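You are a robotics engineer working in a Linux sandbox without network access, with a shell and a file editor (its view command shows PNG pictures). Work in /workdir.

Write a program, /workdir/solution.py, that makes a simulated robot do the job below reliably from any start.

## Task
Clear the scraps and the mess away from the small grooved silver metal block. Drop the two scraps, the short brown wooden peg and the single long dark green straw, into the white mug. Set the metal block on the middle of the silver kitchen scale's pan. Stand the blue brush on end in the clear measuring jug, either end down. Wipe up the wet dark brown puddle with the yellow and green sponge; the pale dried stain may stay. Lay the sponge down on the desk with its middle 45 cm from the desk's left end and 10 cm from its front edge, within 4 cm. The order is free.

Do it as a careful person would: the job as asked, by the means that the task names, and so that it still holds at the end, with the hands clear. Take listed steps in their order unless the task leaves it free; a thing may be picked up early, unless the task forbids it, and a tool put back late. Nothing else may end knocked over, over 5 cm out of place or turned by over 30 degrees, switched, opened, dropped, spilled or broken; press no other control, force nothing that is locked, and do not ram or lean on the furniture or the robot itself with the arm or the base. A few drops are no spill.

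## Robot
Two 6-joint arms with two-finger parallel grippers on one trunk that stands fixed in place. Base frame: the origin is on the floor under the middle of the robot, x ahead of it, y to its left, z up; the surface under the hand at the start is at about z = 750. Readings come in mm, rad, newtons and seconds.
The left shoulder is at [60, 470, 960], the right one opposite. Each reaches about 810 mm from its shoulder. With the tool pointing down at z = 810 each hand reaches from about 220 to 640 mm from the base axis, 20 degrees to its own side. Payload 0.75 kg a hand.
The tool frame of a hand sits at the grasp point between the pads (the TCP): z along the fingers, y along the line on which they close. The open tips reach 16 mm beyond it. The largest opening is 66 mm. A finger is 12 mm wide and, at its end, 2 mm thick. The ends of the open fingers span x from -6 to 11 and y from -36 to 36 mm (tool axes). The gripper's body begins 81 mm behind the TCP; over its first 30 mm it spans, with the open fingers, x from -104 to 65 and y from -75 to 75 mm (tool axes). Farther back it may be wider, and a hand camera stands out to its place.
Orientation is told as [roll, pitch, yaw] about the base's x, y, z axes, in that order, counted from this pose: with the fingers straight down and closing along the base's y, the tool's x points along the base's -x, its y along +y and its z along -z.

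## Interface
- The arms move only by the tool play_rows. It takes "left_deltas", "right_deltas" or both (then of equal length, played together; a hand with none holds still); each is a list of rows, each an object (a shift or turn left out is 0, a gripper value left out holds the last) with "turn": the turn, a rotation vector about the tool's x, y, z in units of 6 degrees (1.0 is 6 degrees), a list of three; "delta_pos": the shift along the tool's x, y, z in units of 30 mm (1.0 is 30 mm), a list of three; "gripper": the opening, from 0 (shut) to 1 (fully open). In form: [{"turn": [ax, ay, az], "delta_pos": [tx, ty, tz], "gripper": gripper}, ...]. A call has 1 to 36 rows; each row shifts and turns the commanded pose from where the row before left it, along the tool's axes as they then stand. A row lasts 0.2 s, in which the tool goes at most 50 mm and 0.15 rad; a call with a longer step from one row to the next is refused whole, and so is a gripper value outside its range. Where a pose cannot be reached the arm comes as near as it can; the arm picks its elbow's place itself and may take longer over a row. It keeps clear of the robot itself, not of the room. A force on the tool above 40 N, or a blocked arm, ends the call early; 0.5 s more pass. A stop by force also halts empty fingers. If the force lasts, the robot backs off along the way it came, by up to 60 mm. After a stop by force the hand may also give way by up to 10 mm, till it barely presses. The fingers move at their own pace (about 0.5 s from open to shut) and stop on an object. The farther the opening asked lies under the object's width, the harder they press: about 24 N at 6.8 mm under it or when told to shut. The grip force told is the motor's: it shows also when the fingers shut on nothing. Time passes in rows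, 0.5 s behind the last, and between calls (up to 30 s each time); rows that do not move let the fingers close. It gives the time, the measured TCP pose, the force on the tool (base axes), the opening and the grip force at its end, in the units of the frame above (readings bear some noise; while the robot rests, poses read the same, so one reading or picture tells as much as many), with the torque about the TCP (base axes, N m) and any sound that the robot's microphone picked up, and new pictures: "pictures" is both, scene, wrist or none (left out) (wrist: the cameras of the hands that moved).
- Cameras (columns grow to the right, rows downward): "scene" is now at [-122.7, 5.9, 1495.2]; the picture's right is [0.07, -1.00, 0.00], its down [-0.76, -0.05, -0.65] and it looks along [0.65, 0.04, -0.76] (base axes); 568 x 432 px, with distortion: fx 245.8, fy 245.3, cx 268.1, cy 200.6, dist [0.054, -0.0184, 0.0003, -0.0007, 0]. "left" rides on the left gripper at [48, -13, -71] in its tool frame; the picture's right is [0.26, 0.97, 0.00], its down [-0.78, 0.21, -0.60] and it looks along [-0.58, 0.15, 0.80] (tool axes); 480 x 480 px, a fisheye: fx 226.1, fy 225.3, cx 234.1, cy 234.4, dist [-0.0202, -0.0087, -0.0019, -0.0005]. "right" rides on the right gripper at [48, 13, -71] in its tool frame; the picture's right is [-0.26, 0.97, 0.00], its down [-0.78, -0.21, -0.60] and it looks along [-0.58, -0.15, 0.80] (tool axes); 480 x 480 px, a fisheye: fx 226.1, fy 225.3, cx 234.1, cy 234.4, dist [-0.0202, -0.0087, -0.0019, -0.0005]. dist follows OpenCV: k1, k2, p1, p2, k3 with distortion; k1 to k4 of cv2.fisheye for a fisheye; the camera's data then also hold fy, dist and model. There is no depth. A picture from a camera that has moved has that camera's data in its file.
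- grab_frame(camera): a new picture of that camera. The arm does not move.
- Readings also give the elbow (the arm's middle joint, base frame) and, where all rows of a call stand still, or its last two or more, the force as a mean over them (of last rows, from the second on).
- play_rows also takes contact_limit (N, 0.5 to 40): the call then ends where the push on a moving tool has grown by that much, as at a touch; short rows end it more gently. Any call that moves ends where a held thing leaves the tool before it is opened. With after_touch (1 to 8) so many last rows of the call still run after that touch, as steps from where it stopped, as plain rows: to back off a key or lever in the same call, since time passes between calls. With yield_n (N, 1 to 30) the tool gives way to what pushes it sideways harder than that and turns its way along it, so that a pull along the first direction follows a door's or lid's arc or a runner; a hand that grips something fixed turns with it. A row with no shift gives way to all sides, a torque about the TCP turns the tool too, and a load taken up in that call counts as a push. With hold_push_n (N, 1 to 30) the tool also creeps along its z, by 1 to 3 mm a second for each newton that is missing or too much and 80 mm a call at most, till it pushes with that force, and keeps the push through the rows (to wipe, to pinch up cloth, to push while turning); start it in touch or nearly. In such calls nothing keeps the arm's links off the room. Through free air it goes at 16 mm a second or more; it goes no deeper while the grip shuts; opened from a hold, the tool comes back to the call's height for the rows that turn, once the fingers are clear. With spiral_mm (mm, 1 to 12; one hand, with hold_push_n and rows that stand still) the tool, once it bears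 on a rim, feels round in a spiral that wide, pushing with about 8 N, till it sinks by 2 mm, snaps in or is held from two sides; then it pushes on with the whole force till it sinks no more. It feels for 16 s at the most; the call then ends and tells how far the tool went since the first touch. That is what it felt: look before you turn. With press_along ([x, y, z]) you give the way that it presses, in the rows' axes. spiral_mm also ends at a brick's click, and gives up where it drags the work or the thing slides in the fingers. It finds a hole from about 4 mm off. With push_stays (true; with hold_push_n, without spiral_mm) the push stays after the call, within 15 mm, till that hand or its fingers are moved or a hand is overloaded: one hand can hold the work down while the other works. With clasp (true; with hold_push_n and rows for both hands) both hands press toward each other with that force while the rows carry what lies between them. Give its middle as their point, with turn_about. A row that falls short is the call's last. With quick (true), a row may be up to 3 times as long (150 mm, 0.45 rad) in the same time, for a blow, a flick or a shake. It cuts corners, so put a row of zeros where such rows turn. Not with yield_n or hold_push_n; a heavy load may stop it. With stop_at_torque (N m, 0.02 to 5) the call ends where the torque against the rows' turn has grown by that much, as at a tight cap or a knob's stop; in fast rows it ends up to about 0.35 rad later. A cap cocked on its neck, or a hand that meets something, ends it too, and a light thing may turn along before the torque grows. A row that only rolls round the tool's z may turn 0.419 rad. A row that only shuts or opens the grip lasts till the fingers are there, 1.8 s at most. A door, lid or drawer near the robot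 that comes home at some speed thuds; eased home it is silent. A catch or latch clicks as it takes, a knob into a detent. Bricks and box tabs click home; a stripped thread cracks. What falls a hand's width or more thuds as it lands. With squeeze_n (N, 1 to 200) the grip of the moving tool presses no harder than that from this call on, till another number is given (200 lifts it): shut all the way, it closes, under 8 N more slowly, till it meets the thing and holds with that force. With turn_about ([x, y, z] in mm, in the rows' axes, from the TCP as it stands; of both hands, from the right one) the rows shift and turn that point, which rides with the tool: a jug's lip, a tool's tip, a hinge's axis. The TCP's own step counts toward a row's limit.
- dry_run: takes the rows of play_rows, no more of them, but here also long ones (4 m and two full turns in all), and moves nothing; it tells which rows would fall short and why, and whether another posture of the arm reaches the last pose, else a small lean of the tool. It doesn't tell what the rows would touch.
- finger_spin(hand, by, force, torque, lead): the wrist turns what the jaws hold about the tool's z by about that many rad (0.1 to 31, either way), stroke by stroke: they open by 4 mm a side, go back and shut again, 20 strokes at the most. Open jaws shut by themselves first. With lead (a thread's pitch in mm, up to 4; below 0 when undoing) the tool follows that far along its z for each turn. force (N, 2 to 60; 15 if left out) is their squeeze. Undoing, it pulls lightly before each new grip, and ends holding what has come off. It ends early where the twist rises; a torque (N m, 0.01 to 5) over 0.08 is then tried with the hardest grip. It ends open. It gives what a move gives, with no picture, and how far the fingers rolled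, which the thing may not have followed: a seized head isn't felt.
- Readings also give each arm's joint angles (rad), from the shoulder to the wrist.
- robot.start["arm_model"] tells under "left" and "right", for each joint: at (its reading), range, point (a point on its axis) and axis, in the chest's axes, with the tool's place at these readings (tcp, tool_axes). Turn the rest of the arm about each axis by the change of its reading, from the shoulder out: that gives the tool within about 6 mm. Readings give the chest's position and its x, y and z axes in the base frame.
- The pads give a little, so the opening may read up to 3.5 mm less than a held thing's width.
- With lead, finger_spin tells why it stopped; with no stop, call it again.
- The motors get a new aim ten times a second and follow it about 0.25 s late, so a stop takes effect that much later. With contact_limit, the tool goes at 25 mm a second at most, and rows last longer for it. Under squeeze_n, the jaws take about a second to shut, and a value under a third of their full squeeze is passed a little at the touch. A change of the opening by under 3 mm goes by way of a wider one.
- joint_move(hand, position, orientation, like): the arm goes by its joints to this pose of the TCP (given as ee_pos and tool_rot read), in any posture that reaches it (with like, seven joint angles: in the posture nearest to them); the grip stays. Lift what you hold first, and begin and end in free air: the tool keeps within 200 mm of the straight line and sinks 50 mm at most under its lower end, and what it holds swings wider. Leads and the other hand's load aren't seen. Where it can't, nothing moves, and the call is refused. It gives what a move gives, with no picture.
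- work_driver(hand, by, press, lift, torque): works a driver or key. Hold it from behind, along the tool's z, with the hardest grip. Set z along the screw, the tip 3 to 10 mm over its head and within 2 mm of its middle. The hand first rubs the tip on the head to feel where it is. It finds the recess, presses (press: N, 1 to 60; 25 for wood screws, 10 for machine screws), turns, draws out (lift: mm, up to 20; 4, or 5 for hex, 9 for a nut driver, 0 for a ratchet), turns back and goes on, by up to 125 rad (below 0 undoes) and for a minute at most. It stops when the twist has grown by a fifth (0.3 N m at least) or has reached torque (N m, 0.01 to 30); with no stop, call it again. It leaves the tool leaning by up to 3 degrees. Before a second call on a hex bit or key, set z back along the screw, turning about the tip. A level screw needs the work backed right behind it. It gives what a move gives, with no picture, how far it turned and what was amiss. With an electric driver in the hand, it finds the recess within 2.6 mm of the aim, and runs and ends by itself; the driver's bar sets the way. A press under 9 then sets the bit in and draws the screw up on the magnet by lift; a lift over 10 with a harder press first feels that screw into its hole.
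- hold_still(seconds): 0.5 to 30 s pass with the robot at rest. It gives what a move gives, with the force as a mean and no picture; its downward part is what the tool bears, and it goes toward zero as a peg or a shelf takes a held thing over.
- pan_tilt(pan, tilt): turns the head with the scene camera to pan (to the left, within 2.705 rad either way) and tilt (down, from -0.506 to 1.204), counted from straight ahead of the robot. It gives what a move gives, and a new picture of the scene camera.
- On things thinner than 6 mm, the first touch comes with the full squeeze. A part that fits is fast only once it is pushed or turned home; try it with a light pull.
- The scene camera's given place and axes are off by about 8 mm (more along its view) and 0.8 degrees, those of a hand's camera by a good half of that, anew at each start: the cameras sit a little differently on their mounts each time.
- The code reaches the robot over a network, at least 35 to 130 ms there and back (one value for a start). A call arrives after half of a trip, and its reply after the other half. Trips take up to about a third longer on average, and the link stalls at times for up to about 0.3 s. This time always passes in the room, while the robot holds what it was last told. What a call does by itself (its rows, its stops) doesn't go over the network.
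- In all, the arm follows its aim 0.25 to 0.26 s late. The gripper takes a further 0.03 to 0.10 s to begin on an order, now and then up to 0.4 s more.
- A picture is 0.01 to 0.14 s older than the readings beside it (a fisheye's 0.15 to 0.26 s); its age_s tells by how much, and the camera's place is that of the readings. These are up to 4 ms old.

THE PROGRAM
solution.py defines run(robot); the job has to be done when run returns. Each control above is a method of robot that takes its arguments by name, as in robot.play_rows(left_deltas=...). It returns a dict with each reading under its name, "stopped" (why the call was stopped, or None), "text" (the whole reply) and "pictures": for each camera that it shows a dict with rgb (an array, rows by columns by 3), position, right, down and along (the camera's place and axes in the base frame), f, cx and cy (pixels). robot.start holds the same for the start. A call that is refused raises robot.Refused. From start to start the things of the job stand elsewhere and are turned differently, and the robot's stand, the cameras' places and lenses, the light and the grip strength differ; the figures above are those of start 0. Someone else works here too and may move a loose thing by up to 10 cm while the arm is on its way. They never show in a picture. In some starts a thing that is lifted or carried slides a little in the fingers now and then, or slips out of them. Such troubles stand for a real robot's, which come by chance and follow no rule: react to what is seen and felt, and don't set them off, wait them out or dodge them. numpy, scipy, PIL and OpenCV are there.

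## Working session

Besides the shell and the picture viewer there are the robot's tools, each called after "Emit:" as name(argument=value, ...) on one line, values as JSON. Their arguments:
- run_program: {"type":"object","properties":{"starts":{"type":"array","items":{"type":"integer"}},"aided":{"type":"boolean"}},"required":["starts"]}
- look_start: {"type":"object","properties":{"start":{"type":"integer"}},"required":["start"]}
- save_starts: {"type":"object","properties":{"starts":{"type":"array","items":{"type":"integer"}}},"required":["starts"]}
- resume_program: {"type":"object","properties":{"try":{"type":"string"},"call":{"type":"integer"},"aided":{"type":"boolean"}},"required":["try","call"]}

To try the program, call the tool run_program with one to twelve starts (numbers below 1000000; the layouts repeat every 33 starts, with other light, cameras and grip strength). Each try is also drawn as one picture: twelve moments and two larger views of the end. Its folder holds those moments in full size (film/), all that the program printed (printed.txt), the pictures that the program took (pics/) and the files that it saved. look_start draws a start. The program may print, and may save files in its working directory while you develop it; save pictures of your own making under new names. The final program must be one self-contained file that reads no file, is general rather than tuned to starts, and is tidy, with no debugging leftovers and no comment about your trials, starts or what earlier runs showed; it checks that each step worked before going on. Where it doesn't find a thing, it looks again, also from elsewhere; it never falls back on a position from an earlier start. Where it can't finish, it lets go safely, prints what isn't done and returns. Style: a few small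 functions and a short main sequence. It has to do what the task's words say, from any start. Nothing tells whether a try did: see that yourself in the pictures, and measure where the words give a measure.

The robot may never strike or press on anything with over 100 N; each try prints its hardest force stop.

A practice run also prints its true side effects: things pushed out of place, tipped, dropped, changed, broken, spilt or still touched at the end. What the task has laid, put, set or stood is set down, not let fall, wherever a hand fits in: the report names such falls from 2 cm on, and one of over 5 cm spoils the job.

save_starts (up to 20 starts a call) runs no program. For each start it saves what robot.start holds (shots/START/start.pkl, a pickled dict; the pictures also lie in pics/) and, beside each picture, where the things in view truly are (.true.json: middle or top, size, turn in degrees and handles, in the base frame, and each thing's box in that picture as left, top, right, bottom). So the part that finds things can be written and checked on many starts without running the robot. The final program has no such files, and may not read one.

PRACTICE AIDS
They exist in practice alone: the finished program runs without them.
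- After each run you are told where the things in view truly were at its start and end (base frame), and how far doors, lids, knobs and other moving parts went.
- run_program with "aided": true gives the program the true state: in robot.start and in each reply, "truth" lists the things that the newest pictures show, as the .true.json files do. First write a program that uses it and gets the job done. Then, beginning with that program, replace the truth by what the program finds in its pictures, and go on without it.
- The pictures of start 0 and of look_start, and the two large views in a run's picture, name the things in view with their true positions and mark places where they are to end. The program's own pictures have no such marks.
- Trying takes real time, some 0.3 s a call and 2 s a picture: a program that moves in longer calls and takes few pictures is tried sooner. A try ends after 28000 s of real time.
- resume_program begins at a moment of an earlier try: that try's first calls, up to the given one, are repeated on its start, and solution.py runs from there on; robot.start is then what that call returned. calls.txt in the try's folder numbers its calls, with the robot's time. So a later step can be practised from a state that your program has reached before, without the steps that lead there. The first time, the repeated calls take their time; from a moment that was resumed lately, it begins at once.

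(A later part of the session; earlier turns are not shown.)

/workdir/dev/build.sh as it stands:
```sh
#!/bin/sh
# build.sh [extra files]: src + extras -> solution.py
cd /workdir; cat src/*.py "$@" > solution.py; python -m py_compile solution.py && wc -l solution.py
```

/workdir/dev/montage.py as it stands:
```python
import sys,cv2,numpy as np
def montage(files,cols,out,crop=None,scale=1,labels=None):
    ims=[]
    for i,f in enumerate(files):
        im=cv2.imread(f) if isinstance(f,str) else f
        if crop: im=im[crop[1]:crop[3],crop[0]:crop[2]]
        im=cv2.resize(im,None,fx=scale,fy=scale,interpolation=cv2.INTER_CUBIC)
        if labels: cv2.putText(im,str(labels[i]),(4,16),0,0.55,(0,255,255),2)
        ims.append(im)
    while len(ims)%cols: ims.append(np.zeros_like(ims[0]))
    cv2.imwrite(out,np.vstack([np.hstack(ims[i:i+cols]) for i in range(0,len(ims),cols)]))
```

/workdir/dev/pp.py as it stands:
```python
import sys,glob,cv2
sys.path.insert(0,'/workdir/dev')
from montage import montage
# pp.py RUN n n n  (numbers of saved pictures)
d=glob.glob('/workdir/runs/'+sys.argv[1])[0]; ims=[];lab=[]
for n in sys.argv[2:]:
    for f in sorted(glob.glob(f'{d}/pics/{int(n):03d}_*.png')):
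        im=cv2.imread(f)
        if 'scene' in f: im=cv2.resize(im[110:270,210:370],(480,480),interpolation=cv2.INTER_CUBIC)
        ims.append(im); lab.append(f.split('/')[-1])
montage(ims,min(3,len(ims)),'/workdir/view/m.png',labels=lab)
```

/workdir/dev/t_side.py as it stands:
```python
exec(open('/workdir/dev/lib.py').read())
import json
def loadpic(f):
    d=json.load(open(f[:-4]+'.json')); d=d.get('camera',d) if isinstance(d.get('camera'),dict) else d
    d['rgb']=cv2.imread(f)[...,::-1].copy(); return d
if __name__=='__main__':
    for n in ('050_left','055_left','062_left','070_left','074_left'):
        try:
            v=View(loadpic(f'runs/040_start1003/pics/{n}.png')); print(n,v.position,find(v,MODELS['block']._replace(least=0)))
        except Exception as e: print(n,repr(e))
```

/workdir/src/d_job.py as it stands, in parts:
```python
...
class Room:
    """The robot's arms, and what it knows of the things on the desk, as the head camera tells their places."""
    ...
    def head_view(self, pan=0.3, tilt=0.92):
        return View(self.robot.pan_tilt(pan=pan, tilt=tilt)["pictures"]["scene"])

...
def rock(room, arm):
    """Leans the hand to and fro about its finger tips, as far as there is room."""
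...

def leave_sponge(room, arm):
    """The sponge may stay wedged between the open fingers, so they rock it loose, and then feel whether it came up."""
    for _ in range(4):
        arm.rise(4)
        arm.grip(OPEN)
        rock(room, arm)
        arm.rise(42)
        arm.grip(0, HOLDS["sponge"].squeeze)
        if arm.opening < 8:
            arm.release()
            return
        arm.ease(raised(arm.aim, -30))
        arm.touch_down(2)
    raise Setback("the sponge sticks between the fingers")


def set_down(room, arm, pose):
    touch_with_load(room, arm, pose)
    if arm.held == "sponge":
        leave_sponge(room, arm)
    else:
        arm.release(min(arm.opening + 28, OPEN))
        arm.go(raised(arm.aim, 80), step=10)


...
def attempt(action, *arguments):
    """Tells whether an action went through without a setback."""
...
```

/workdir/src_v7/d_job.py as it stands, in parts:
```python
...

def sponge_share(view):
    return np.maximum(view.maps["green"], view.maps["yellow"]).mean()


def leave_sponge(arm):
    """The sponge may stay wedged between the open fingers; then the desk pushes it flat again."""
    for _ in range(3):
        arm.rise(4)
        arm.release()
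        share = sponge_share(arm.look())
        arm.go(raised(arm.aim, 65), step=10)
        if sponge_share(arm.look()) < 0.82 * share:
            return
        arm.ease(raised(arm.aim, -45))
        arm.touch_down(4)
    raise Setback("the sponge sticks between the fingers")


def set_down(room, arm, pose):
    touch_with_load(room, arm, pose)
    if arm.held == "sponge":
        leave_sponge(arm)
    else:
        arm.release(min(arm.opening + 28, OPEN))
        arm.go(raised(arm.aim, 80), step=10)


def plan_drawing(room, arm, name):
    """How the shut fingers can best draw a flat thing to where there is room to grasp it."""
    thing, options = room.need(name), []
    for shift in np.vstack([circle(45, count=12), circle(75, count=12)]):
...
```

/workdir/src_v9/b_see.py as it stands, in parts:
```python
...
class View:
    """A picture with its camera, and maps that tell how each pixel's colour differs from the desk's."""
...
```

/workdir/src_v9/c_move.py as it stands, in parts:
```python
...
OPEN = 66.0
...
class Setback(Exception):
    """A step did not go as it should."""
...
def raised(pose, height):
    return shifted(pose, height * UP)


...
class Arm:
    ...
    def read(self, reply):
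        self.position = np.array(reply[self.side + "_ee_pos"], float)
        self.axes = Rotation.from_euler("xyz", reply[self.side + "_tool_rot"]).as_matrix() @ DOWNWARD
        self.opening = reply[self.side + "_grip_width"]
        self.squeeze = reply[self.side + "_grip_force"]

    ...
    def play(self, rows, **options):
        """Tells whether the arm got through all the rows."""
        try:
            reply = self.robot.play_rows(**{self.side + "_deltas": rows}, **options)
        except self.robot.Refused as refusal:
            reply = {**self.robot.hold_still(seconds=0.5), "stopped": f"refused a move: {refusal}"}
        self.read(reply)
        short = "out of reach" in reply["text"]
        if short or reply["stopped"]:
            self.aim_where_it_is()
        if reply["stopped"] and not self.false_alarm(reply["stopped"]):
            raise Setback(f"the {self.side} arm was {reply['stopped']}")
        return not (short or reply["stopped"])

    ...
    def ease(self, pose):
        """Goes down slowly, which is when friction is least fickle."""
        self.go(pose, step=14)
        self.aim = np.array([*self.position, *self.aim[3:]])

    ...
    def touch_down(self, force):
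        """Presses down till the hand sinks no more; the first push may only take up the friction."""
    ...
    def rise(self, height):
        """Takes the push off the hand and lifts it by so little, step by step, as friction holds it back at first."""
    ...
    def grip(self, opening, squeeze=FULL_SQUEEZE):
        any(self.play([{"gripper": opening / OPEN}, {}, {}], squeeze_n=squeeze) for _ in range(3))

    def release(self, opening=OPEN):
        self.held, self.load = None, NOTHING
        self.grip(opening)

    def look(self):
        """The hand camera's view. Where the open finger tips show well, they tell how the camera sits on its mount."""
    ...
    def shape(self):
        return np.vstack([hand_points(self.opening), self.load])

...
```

View /workdir/view/m.png

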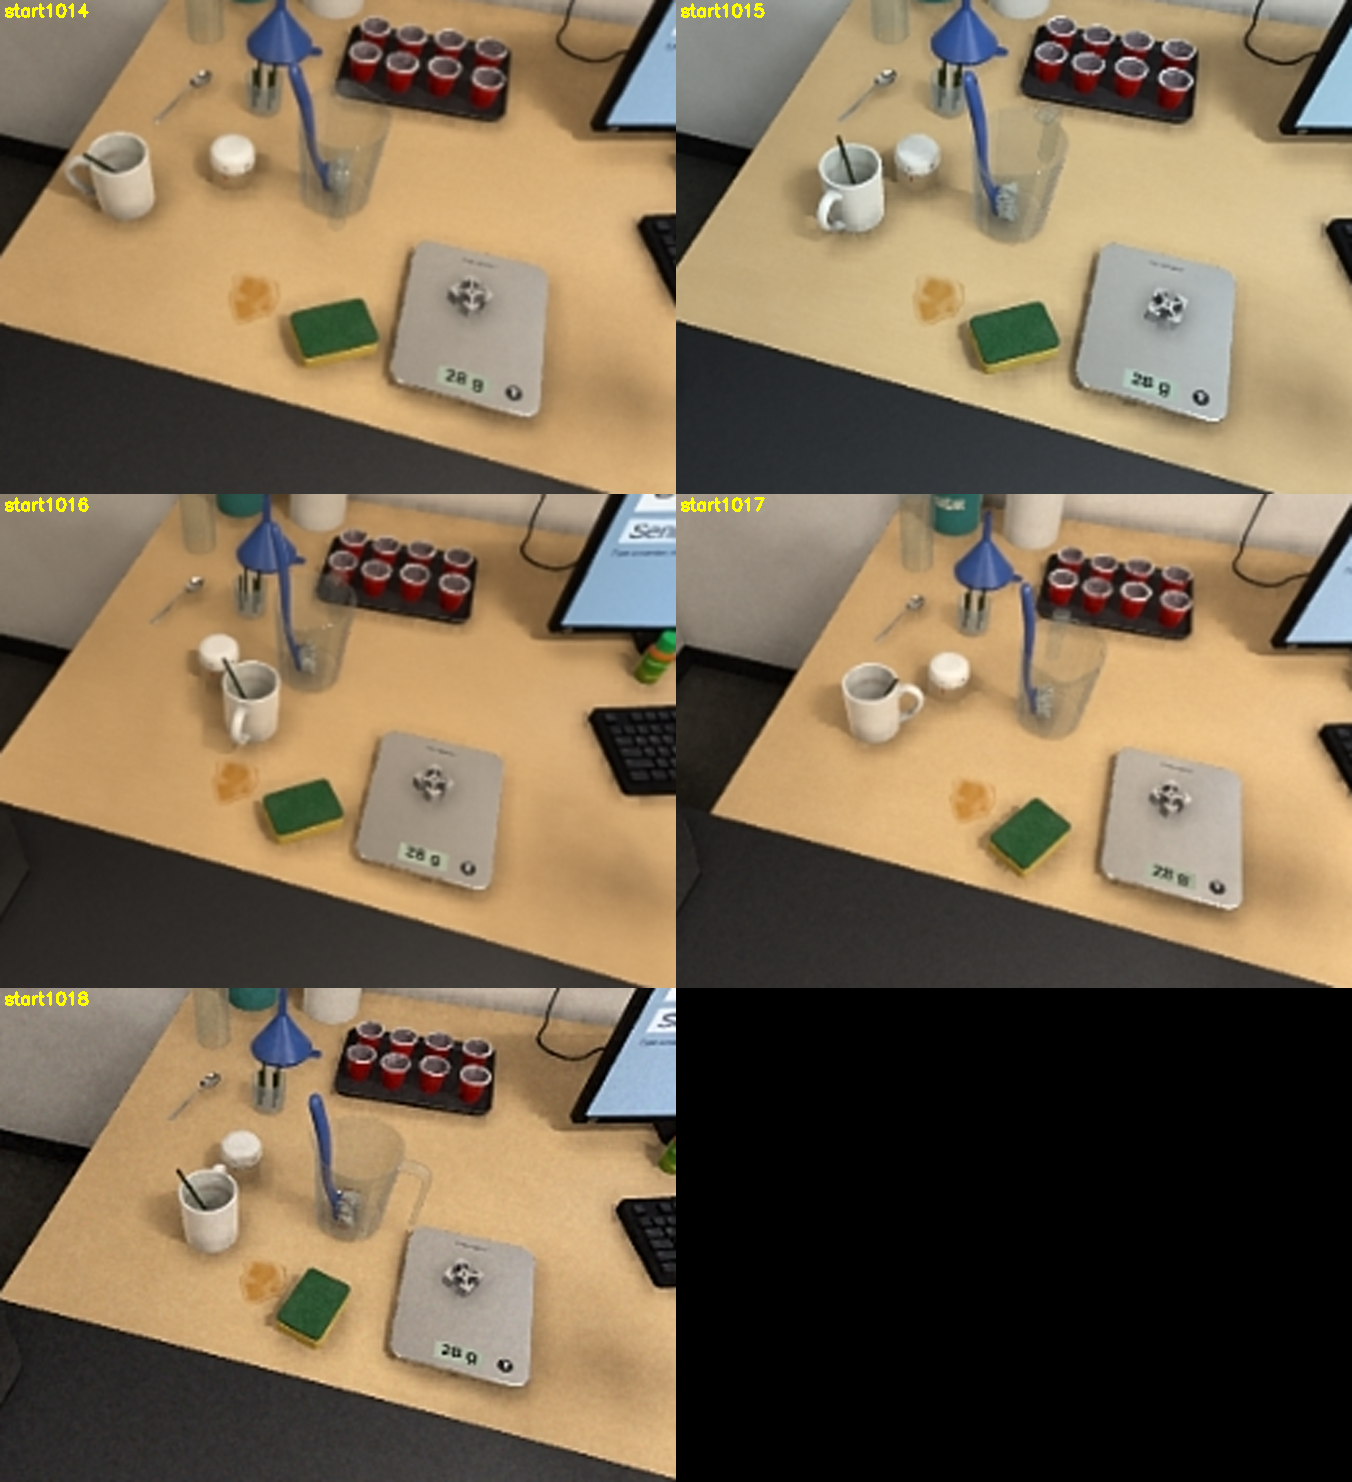

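View /workdir/runs/047_start1018/film.png

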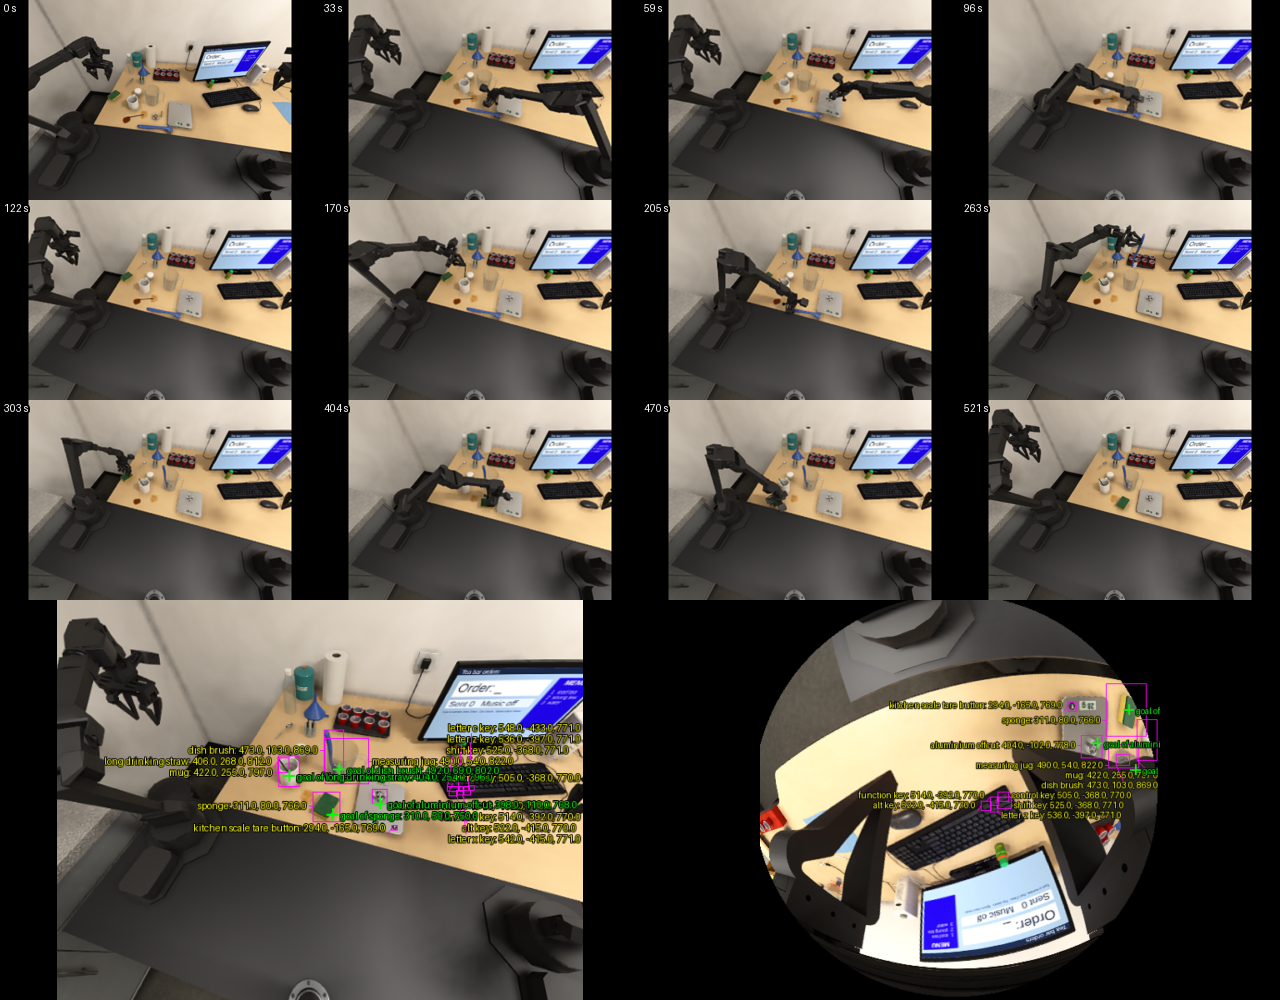

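```bash
cd /workdir && sed -n 165,230p runs/047_start1018/calls.txt | paste -s -d'|' | sed 's/play_rows/p/g'; python - <<'E'
import cv2,sys
sys.path.insert(0,'/workdir/dev')
from montage import montage
d='/workdir/runs/047_start1018/'
import glob
fs=[d+'pics/246_scene.png']+sorted(glob.glob(d+'film/*'))[9:10]+[d+'pics/267_scene.png',d+'pics/271_left.png',d+'pics/274_left.png']+sorted(glob.glob(d+'film/*'))[10:11]
ims=[]
for f in fs:
    im=cv2.imread(f)
    if im.shape[1]!=480: im=cv2.resize(im[130:290,210:370],(480,480),interpolation=cv2.INTER_CUBIC)
    ims.append(im)
montage(ims,3,'/workdir/view/m.png',labels=[f.split('/')[-1] for f in fs])
E
```

```text
165 296.0 s p|166 296.8 s p|167 297.8 s p|168 297.8 s grab_frame|169 299.6 s p|170 301.3 s p|171 301.4 s grab_frame|172 303.2 s p|173 304.8 s p|174 306.0 s p|175 308.6 s p|176 311.2 s p|177 313.8 s p|178 316.4 s p|179 317.6 s p|180 318.6 s p|181 319.3 s p|182 320.1 s p|183 320.9 s p|184 321.7 s p|185 322.5 s p|186 323.3 s p|187 324.2 s p|188 325.0 s p|189 325.8 s p|190 326.6 s p|191 327.6 s p|192 330.1 s p|193 332.7 s p|194 335.3 s p|195 336.3 s p|196 337.3 s p|197 340.5 s p|198 343.4 s p|199 345.8 s p|200 348.2 s p|201 349.4 s p|202 351.9 s p|203 354.5 s p|204 357.1 s p|205 364.9 s p|206 372.7 s p|207 375.3 s p|208 378.6 s p|209 382.0 s p|210 383.0 s pan_tilt|211 386.7 s p|212 387.7 s p|213 390.3 s p|214 392.9 s p|215 395.4 s p|216 396.2 s p|217 397.0 s p|218 397.8 s p|219 398.6 s p|220 399.4 s p|221 400.8 s p|222 402.2 s p|223 404.2 s p|224 405.6 s p|225 407.4 s p|226 412.8 s p|227 414.4 s p|228 417.2 s p|229 421.6 s p|230 422.7 s pan_tilt
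```

View /workdir/view/m.png

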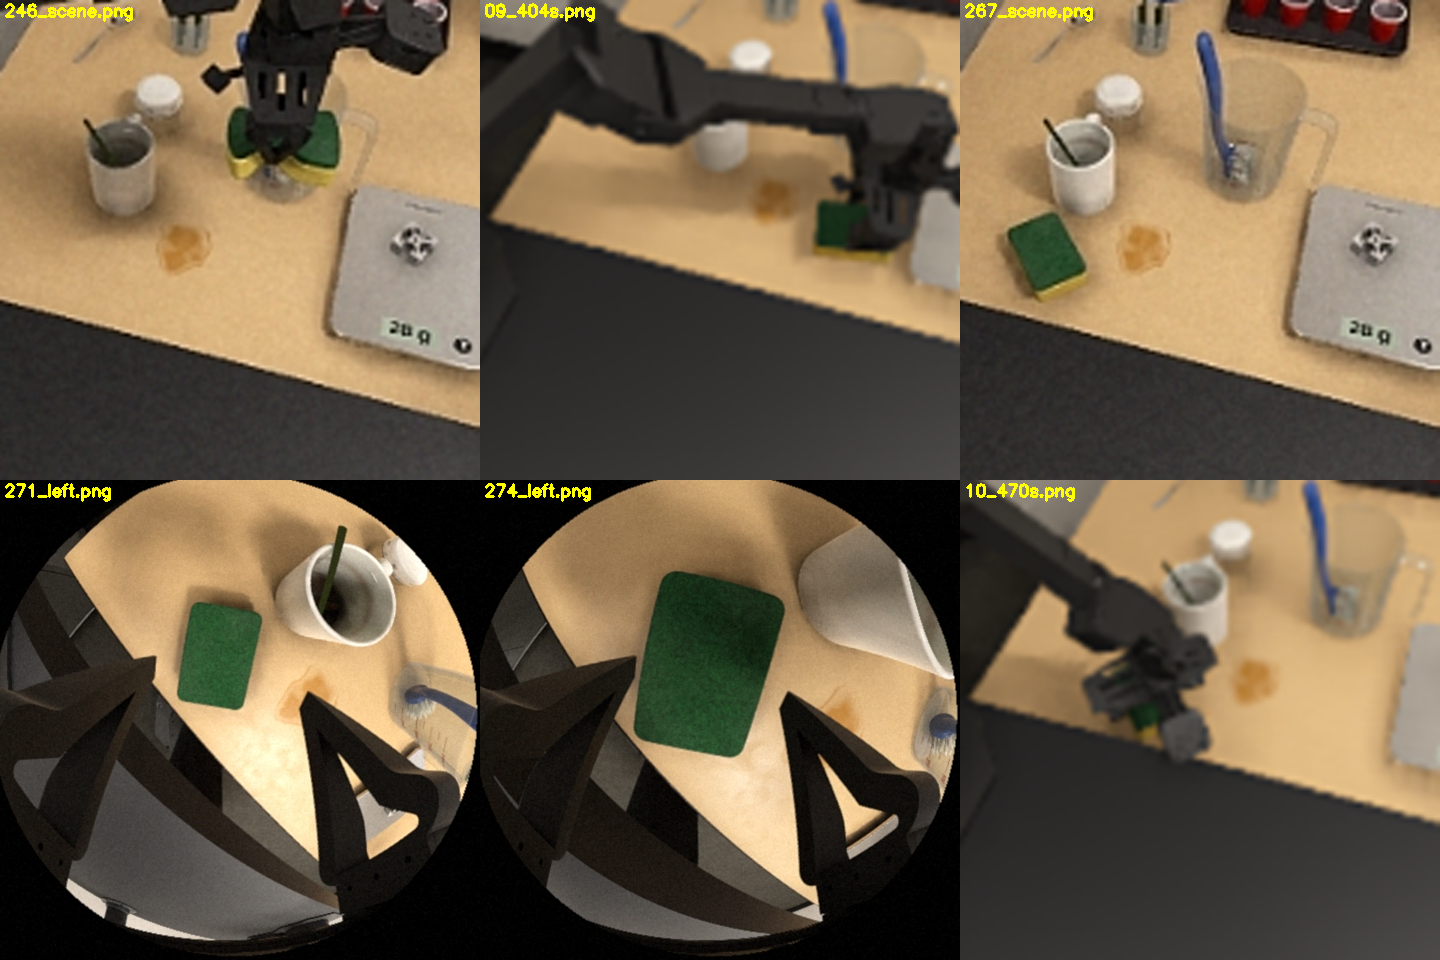

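```bash
cd /workdir && cat > dev/x15.py <<'E'

def resumed(robot):
    st = dict(robot.start); st.setdefault("chest position", [0, 0, 960])
    st["arm_model"] = {s: {"point": [None, [60, y, 0]]} for s, y in (("left", 470), ("right", -470))}
    robot.start = st
    return Room(robot)
def _run(robot):
    room = resumed(robot); arm = room.left
    def show(tag):
        r = robot.grab_frame(camera="left")
        print(tag, arm.position, arm.aim[3:], arm.opening, arm.squeeze, [(t["centre"], t.get("tilt")) for t in r.get("truth", []) if t["name"] == "sponge"])
    show("start")
    arm.rise(4); arm.grip(OPEN); show("open")
    rock(room, arm); show("rocked")
    arm.rise(42); show("risen")
    arm.grip(0, 10); show("shut")
    arm.release(); show("released")
    attempt(arm.go, raised(arm.aim, 60), 20); show("up")
    room.head_view()
E
sh dev/build.sh dev/hook.py dev/x15.py
```

```text
1431 solution.py
```

Emit:
resume_program(try="047_start1018", call=215, aided=true)

```text
start 1018: the program ran to its end; ended at 417 s after 21 calls; force stops 0; side effects: none; picture: runs/048_start1018/film.png
truly, at the start (base frame, mm): dowel middle [364.0, 25.0, 754.0], turned -90.0 degrees; mug middle [422.0, 255.0, 797.0], turned 4.0 degrees; long drinking straw middle [319.0, 218.0, 753.0], turned 20.0 degrees; aluminium offcut middle [328.0, 67.0, 760.0], turned 9.0 degrees; kitchen scale pan top [398.0, -110.0, 768.0], turned -90.0 degrees; dish brush middle [240.0, 60.0, 770.0], turned -90.0 degrees; measuring jug middle [473.0, 102.0, 822.0], turned -98.0 degrees; sponge middle [486.0, 450.0, 766.0]; desk front strip top [340.0, -450.0, 750.0], turned -90.0 degrees; dial middle [540.0, 250.0, 798.0], turned to 0.0 degrees (shut 0.0, open 355.0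); kitchen timer middle [540.0, 250.0, 767.0], turned -90.0 degrees; function key middle [514.0, -392.0, 770.0], slid to -0.0 (shut 0.0, open 3.0)
truly, at the end (base frame, mm): mug middle [422.0, 255.0, 797.0], turned 4.0 degrees; long drinking straw middle [406.0, 268.0, 812.0], turned 133.0 degrees; aluminium offcut middle [404.0, -102.0, 778.0], turned -30.0 degrees; kitchen scale pan top [398.0, -110.0, 768.0], turned -90.0 degrees; dish brush middle [473.0, 103.0, 869.0], turned -68.0 degrees; measuring jug middle [490.0, 54.0, 822.0], turned -97.0 degrees; sponge middle [292.0, 34.0, 766.0]; desk front strip top [340.0, -450.0, 750.0], turned -90.0 degrees; kitchen scale middle [380.0, -110.0, 759.0], turned -90.0 degrees; kitchen scale tare button middle [294.0, -165.0, 769.0], slid to -0.0 (shut 0.0, open 2.0); dial middle [540.0, 250.0, 798.0], turned to 0.0 degrees (shut 0.0, open 355.0); kitchen timer middle [540.0, 250.0, 767.0], turned -90.0 degrees; control key middle [505.0, -368.0, 770.0], slid to -0.0 (shut 0.0, open 3.0); function key middle [514.0, -392.0, 770.0], slid to -0.0 (shut 0.0, open 3.0); alt key middle [522.0, -415.0, 770.0], slid to -0.0 (shut 0.0, open 3.0); shift key middle [525.0, -368.0, 771.0], slid to -0.0 (shut 0.0, open 3.0)
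truly, parts that move: dial turns from 0 (shut) to 355 (open) degrees: 0 at the start, 0 to 0 on the way, 0 at the end; function key slides from 0 (shut) to 3 (open) mm: -0 at the start, -0 to -0 on the way, -0 at the end; control key slides from 0 (shut) to 3 (open) mm: -0 at the start, -0 to -0 on the way, -0 at the end; alt key slides from 0 (shut) to 3 (open) mm: -0 at the start, -0 to -0 on the way, -0 at the end; shift key slides from 0 (shut) to 3 (open) mm: -0 at the start, -0 to -0 on the way, -0 at the end; kitchen scale tare button slides from 0 (shut) to 2 (open) mm: -0 at the start, -0 to -0 on the way, -0 at the end; space key slides from 0 (shut) to 3 (open) mm: -0 at the start, -0 to -0 on the way, -0 at the end; caps lock key slides from 0 (shut) to 3 (open) mm: -0 at the start, -0 to -0 on the way, -0 at the end
#1 start [315.8  52.3 768.8] [-76.8   4.4  -0.3] 32.1 10.4 [([317.0, 47.0, 766.0], None)]
#8 open [312.2  56.6 772.2] [-76.8   4.4  -0.3] 65.9 0.1 [([314.0, 51.0, 766.0], None)]
#12 rocked [312.1  55.8 771.4] [-76.8   4.4  -0.3] 65.9 0.0 [([314.0, 49.0, 766.0], None)]
#14 risen [310.8  56.9 813.5] [-76.8   4.4  -0.3] 65.9 0.0 [([318.0, 51.0, 775.0], None)]
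#16 shut [313.7  55.8 817.6] [-76.8   4.4  -0.3] 0.0 31.1 [([283.0, 50.0, 783.0], None)]
#18 released [313.5  55.3 818.1] [-76.8   4.4  -0.3] 65.7 0.0 [([247.0, 44.0, 788.0], None)]
#20 up [311.9  56.  875.2] [-76.8   4.4  -0.3] 65.7 0.1 [([292.0, 34.0, 766.0], None)]
```

```bash
cd /workdir; python dev/pp.py 048_start1018 $(ls runs/048_start1018/pics/*left.png | xargs -n1 basename | cut -c1-3 | tail -7 | sed 2d)
```

```text
(no output)
```

View /workdir/view/m.png

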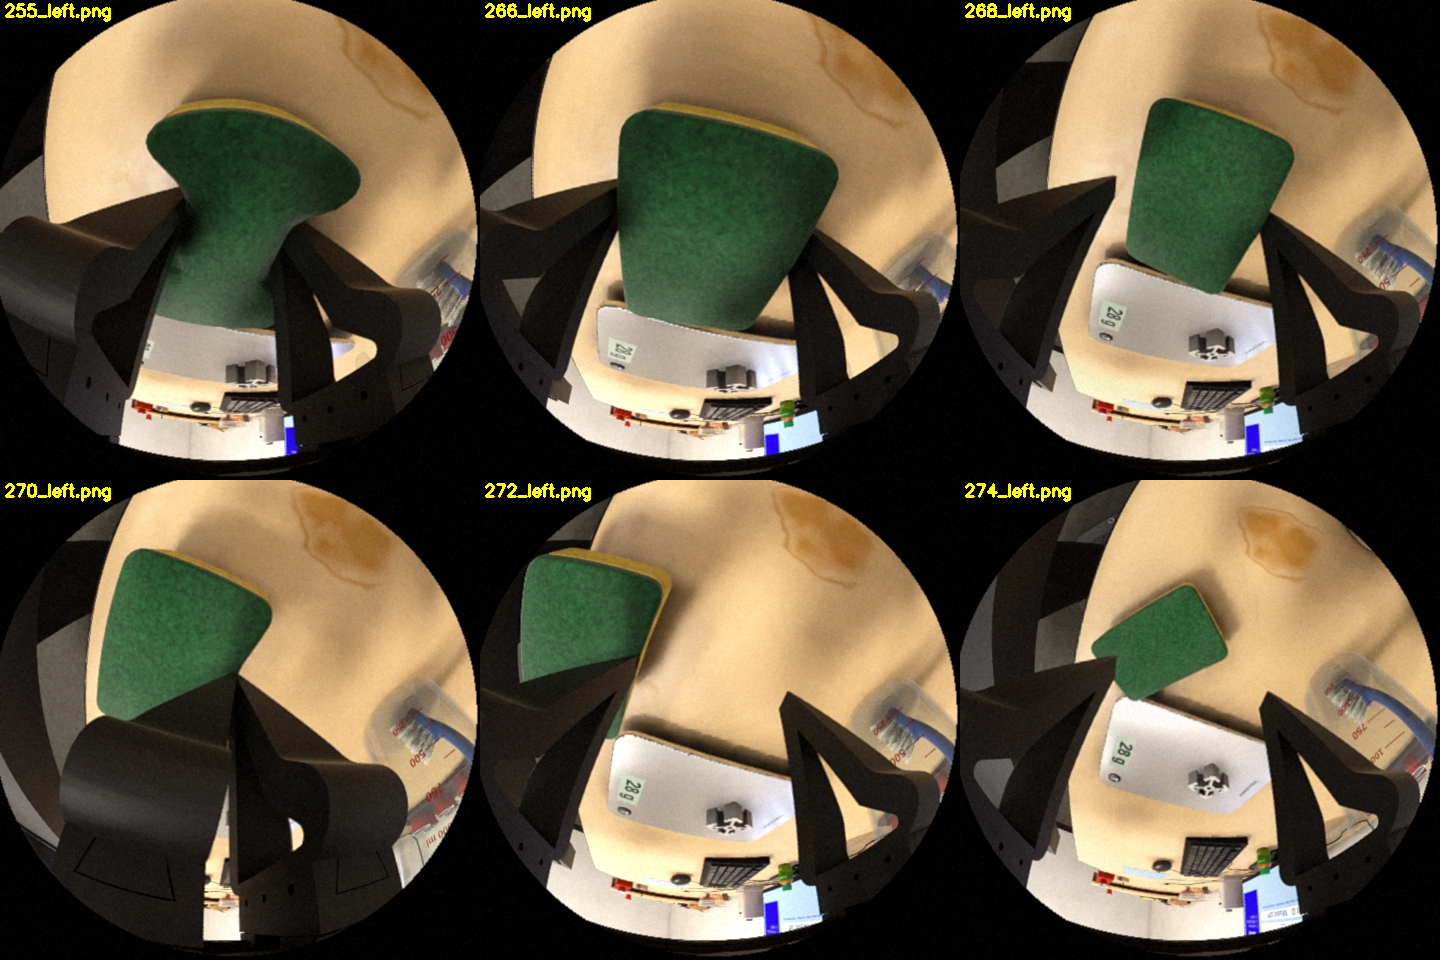

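```bash
cd /workdir && grep -h -A12 "def sponge_share\|def leave_sponge" src_v6/*.py src_v5/*.py | head -60; python - <<'E'
def sub(path, old, new):
    s=open(path).read(); assert s.count(old)==1,(path,old,s.count(old)); open(path,'w').write(s.replace(old,new))
D='src/d_job.py'
s=open(D).read(); a=s.index('def leave_sponge'); b=s.index('def set_down')
s=s[:a]+'''def sponge_share(view):
    return np.mean(view.maps["green"] > 0.5) + np.mean(view.maps["yellow"] > 0.5)


def sponge_stays_behind(arm):
    """Lifts the hand in two stages; a sponge that doesn't come along shrinks in the hand's picture each time."""
    share = sponge_share(arm.look())
    for _ in range(2):
        arm.rise(38)
        before, share = share, sponge_share(arm.look())
        if share > 0.82 * before:
            return False
    return True


def leave_sponge(room, arm):
    """The sponge may cling to the open fingers, so they rock it loose; if it still comes along, it is lowered again."""
    for _ in range(4):
        arm.rise(4)
        arm.release()
        rock(room, arm)
        low = arm.aim
        if sponge_stays_behind(arm):
            return
        arm.ease(raised(low, 10))
        arm.touch_down(2)
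    raise Setback("the sponge clings to the fingers")


'''+s[b:]
open(D,'w').write(s)
E
cat > dev/t_share.py <<'E'
exec(open('/workdir/dev/t_side.py').read().split("if __name__")[0])
for f in sorted(glob.glob('runs/048_start1018/pics/*left.png'))[-7:]+['runs/047_start1018/pics/271_left.png','runs/047_start1018/pics/274_left.png']:
    v=View(loadpic(f)); print(f[-12:],round(v.position[2]),round(np.mean(v.maps['green']>.5),3),round(np.mean(v.maps['yellow']>.5),3))
E
python dev/t_share.py
```

```text
def sponge_share(view):
    return np.maximum(view.maps["green"], view.maps["yellow"]).mean()


def leave_sponge(arm):
    """The sponge may stay wedged between the open fingers; then the desk pushes it flat again."""
    for _ in range(3):
        arm.rise(4)
        arm.release()
        share = sponge_share(arm.look())
        arm.go(raised(arm.aim, 65), step=10)
        if sponge_share(arm.look()) < 0.7 * share:
            return
        arm.ease(raised(arm.aim, -45))
        arm.touch_down(4)
    raise Setback("the sponge sticks between the fingers")

255_left.png 836 0.085 0.0
262_left.png 840 0.115 0.0
266_left.png 840 0.116 0.0
268_left.png 882 0.09 0.0
270_left.png 886 0.079 0.0
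272_left.png 886 0.054 0.0
274_left.png 944 0.037 0.0
271_left.png 985 0.029 0.0
274_left.png 894 0.087 0.0
```

```bash
cd /workdir; ls; wc -l src/*.py; cat dev/build.sh; cat dev/x15.py; cat dev/hook.py
```

```text
__pycache__
dev
pics
runs
shots
sol_v8_clean.py
sol_v9_clean.py
solution.py
src
src_v1
src_v2
src_v3
src_v4
src_v5
src_v6
src_v7
src_v8
src_v9
start0
view
   51 src/a_head.py
  379 src/b_see.py
  275 src/c_move.py
  654 src/d_job.py
 1359 total
#!/bin/sh
# build.sh [extra files]: src + extras -> solution.py
cd /workdir; cat src/*.py "$@" > solution.py; python -m py_compile solution.py && wc -l solution.py

def resumed(robot):
    st = dict(robot.start); st.setdefault("chest position", [0, 0, 960])
    st["arm_model"] = {s: {"point": [None, [60, y, 0]]} for s, y in (("left", 470), ("right", -470))}
    robot.start = st
    return Room(robot)
def _run(robot):
    room = resumed(robot); arm = room.left
    def show(tag):
        r = robot.grab_frame(camera="left")
        print(tag, arm.position, arm.aim[3:], arm.opening, arm.squeeze, [(t["centre"], t.get("tilt")) for t in r.get("truth", []) if t["name"] == "sponge"])
    show("start")
    arm.rise(4); arm.grip(OPEN); show("open")
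    rock(room, arm); show("rocked")
    arm.rise(42); show("risen")
    arm.grip(0, 10); show("shut")
    arm.release(); show("released")
    attempt(arm.go, raised(arm.aim, 60), 20); show("up")
    room.head_view()


# ---- development hooks
import pickle, os, time as _time
np.set_printoptions(precision=1, suppress=True, linewidth=200)
LOG = []
NOTES = []
def note(*a):
    NOTES.append(" ".join(str(round(float(x), 2)) if isinstance(x, (float, np.floating)) else str(x) for x in a))
class Spy:
    n = 0
    def __init__(s, robot):
        s.r = robot; s.start = robot.start; s.Refused = robot.Refused; LOG.append(("start", {}, robot.start))
    def __getattr__(s, name):
        def call(**k):
            r = getattr(s.r, name)(**k); Spy.n += 1; LOG.append((name, k, r))
            if r.get("stopped"): note(f"#{s.n} STOP", r["stopped"][:150])
            for key in r:
                if "out of reach" in key: note(f"#{s.n} SHORT", key[:5], r[key])
                if "leant" in key: note(f"#{s.n} LEANT", key)
            for line in r["text"].split("\n"):
                if "sound" in line.lower() or "heard" in line.lower(): note(f"#{s.n} SOUND", line[:150])
            return r
        return call
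_NAMES = {id(m): n for n, m in MODELS.items()}
_NAMES.update({id(m): n for n, m in CLOSE_MODELS.items()})
_NAMES.update({id(m): "EDGE " + n for n, m in TIPPED_MODELS.items()})
_NAMES.update({id(v): k for k, v in list(globals().items()) if isinstance(v, Model)})
_find = find
def find(view, model, near=None, *a, **k):
    f = _find(view, model._replace(least=-9), near, *a, **k)
    name = _NAMES.get(id(model), "hanging")
    ok = f.score >= model.least
    note(f"   #{Spy.n}", "wfind" if view.close else "sfind", name, "" if ok else "NONE", f.at, f.angle, f.score, *(("d", f.at[:2] - near[:2]) if near is not None else ()))
    return f if ok else None
def _wrap(owner, name, after):
    get, put = (owner.get, owner.__setitem__) if isinstance(owner, dict) else (lambda n: getattr(owner, n), lambda n, v: setattr(owner, n, v))
    old = get(name)
    def new(*a, **k):
        r = old(*a, **k); after(r, *a, **k); return r
    put(name, new)
_G = globals()
_wrap(Arm, "touch_down", lambda r, arm, *a: note(f"#{Spy.n} touch", arm.side, arm.position, "load low", float((arm.position + np.vstack([FINGER_TIPS, arm.load]) @ arm.axes.T)[:, 2].min())))
_drawing = [0]
_pd = plan_drawing
def plan_drawing(*a):
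    _drawing[0] = 1
    try: r = _pd(*a)
    finally: _drawing[0] = 0
    note("   DRAW", a[2], r.merit, r.poses[0], r.detail[1]); return r
_wrap(Arm, "choose", lambda r, arm, o, shape, posts: _drawing[0] or note("   plan", arm.side, r.merit, r.poses[0], "room", float(min(clearance(carried(shape, p), posts) for p in r.poses)), np.array(r.detail) if isinstance(r.detail, Grasp) else ""))
_wrap(Room, "survey", lambda r, room: note(f"#{Spy.n} SURVEY t", LOG[-1][2]["t"], sorted(set(room.things) - set(FIXTURES)), "wet", len(room.wet), *(("block off", room.things["block"].at - pan_middle(room.things["scale"])) if "block" in room.things and room.things["block"].at[2] > 760 else ()), *(("sponge off", (room.things["sponge"].at - sponge_goal(room.things["desk's corner"]))[:2]) if room.wiped and "sponge" in room.things else ())))
_wrap(_G, "pick", lambda r, room, arm, name: note(f"#{Spy.n} PICKED", name, arm.side, "w", arm.opening, arm.squeeze, "offset", arm.offsets[-1]))
_wrap(_G, "wet_places", lambda r, view: note(f"   #{Spy.n} wet", len(r), *((r.min(0)[:2], r.max(0)[:2]) if len(r) else ())))
_wrap(Arm, "grip", lambda r, arm, opening, squeeze=200: squeeze == 10 and note(f"   #{Spy.n} soft grip", arm.opening, arm.position))
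_run = run
def run(robot):
    spy = Spy(robot)
    import builtins
    globals()["print"] = lambda *a: (note("PRINT", f"#{spy.n}", *a), builtins.print(f"#{spy.n}", *a))
    t = _time.process_time()
    try:
        _run(spy)
    finally:
        note("cpu", _time.process_time() - t)
        pickle.dump(LOG, open("log.pkl", "wb")); open("notes.txt", "w").write("\n".join(NOTES) + "\n")
```

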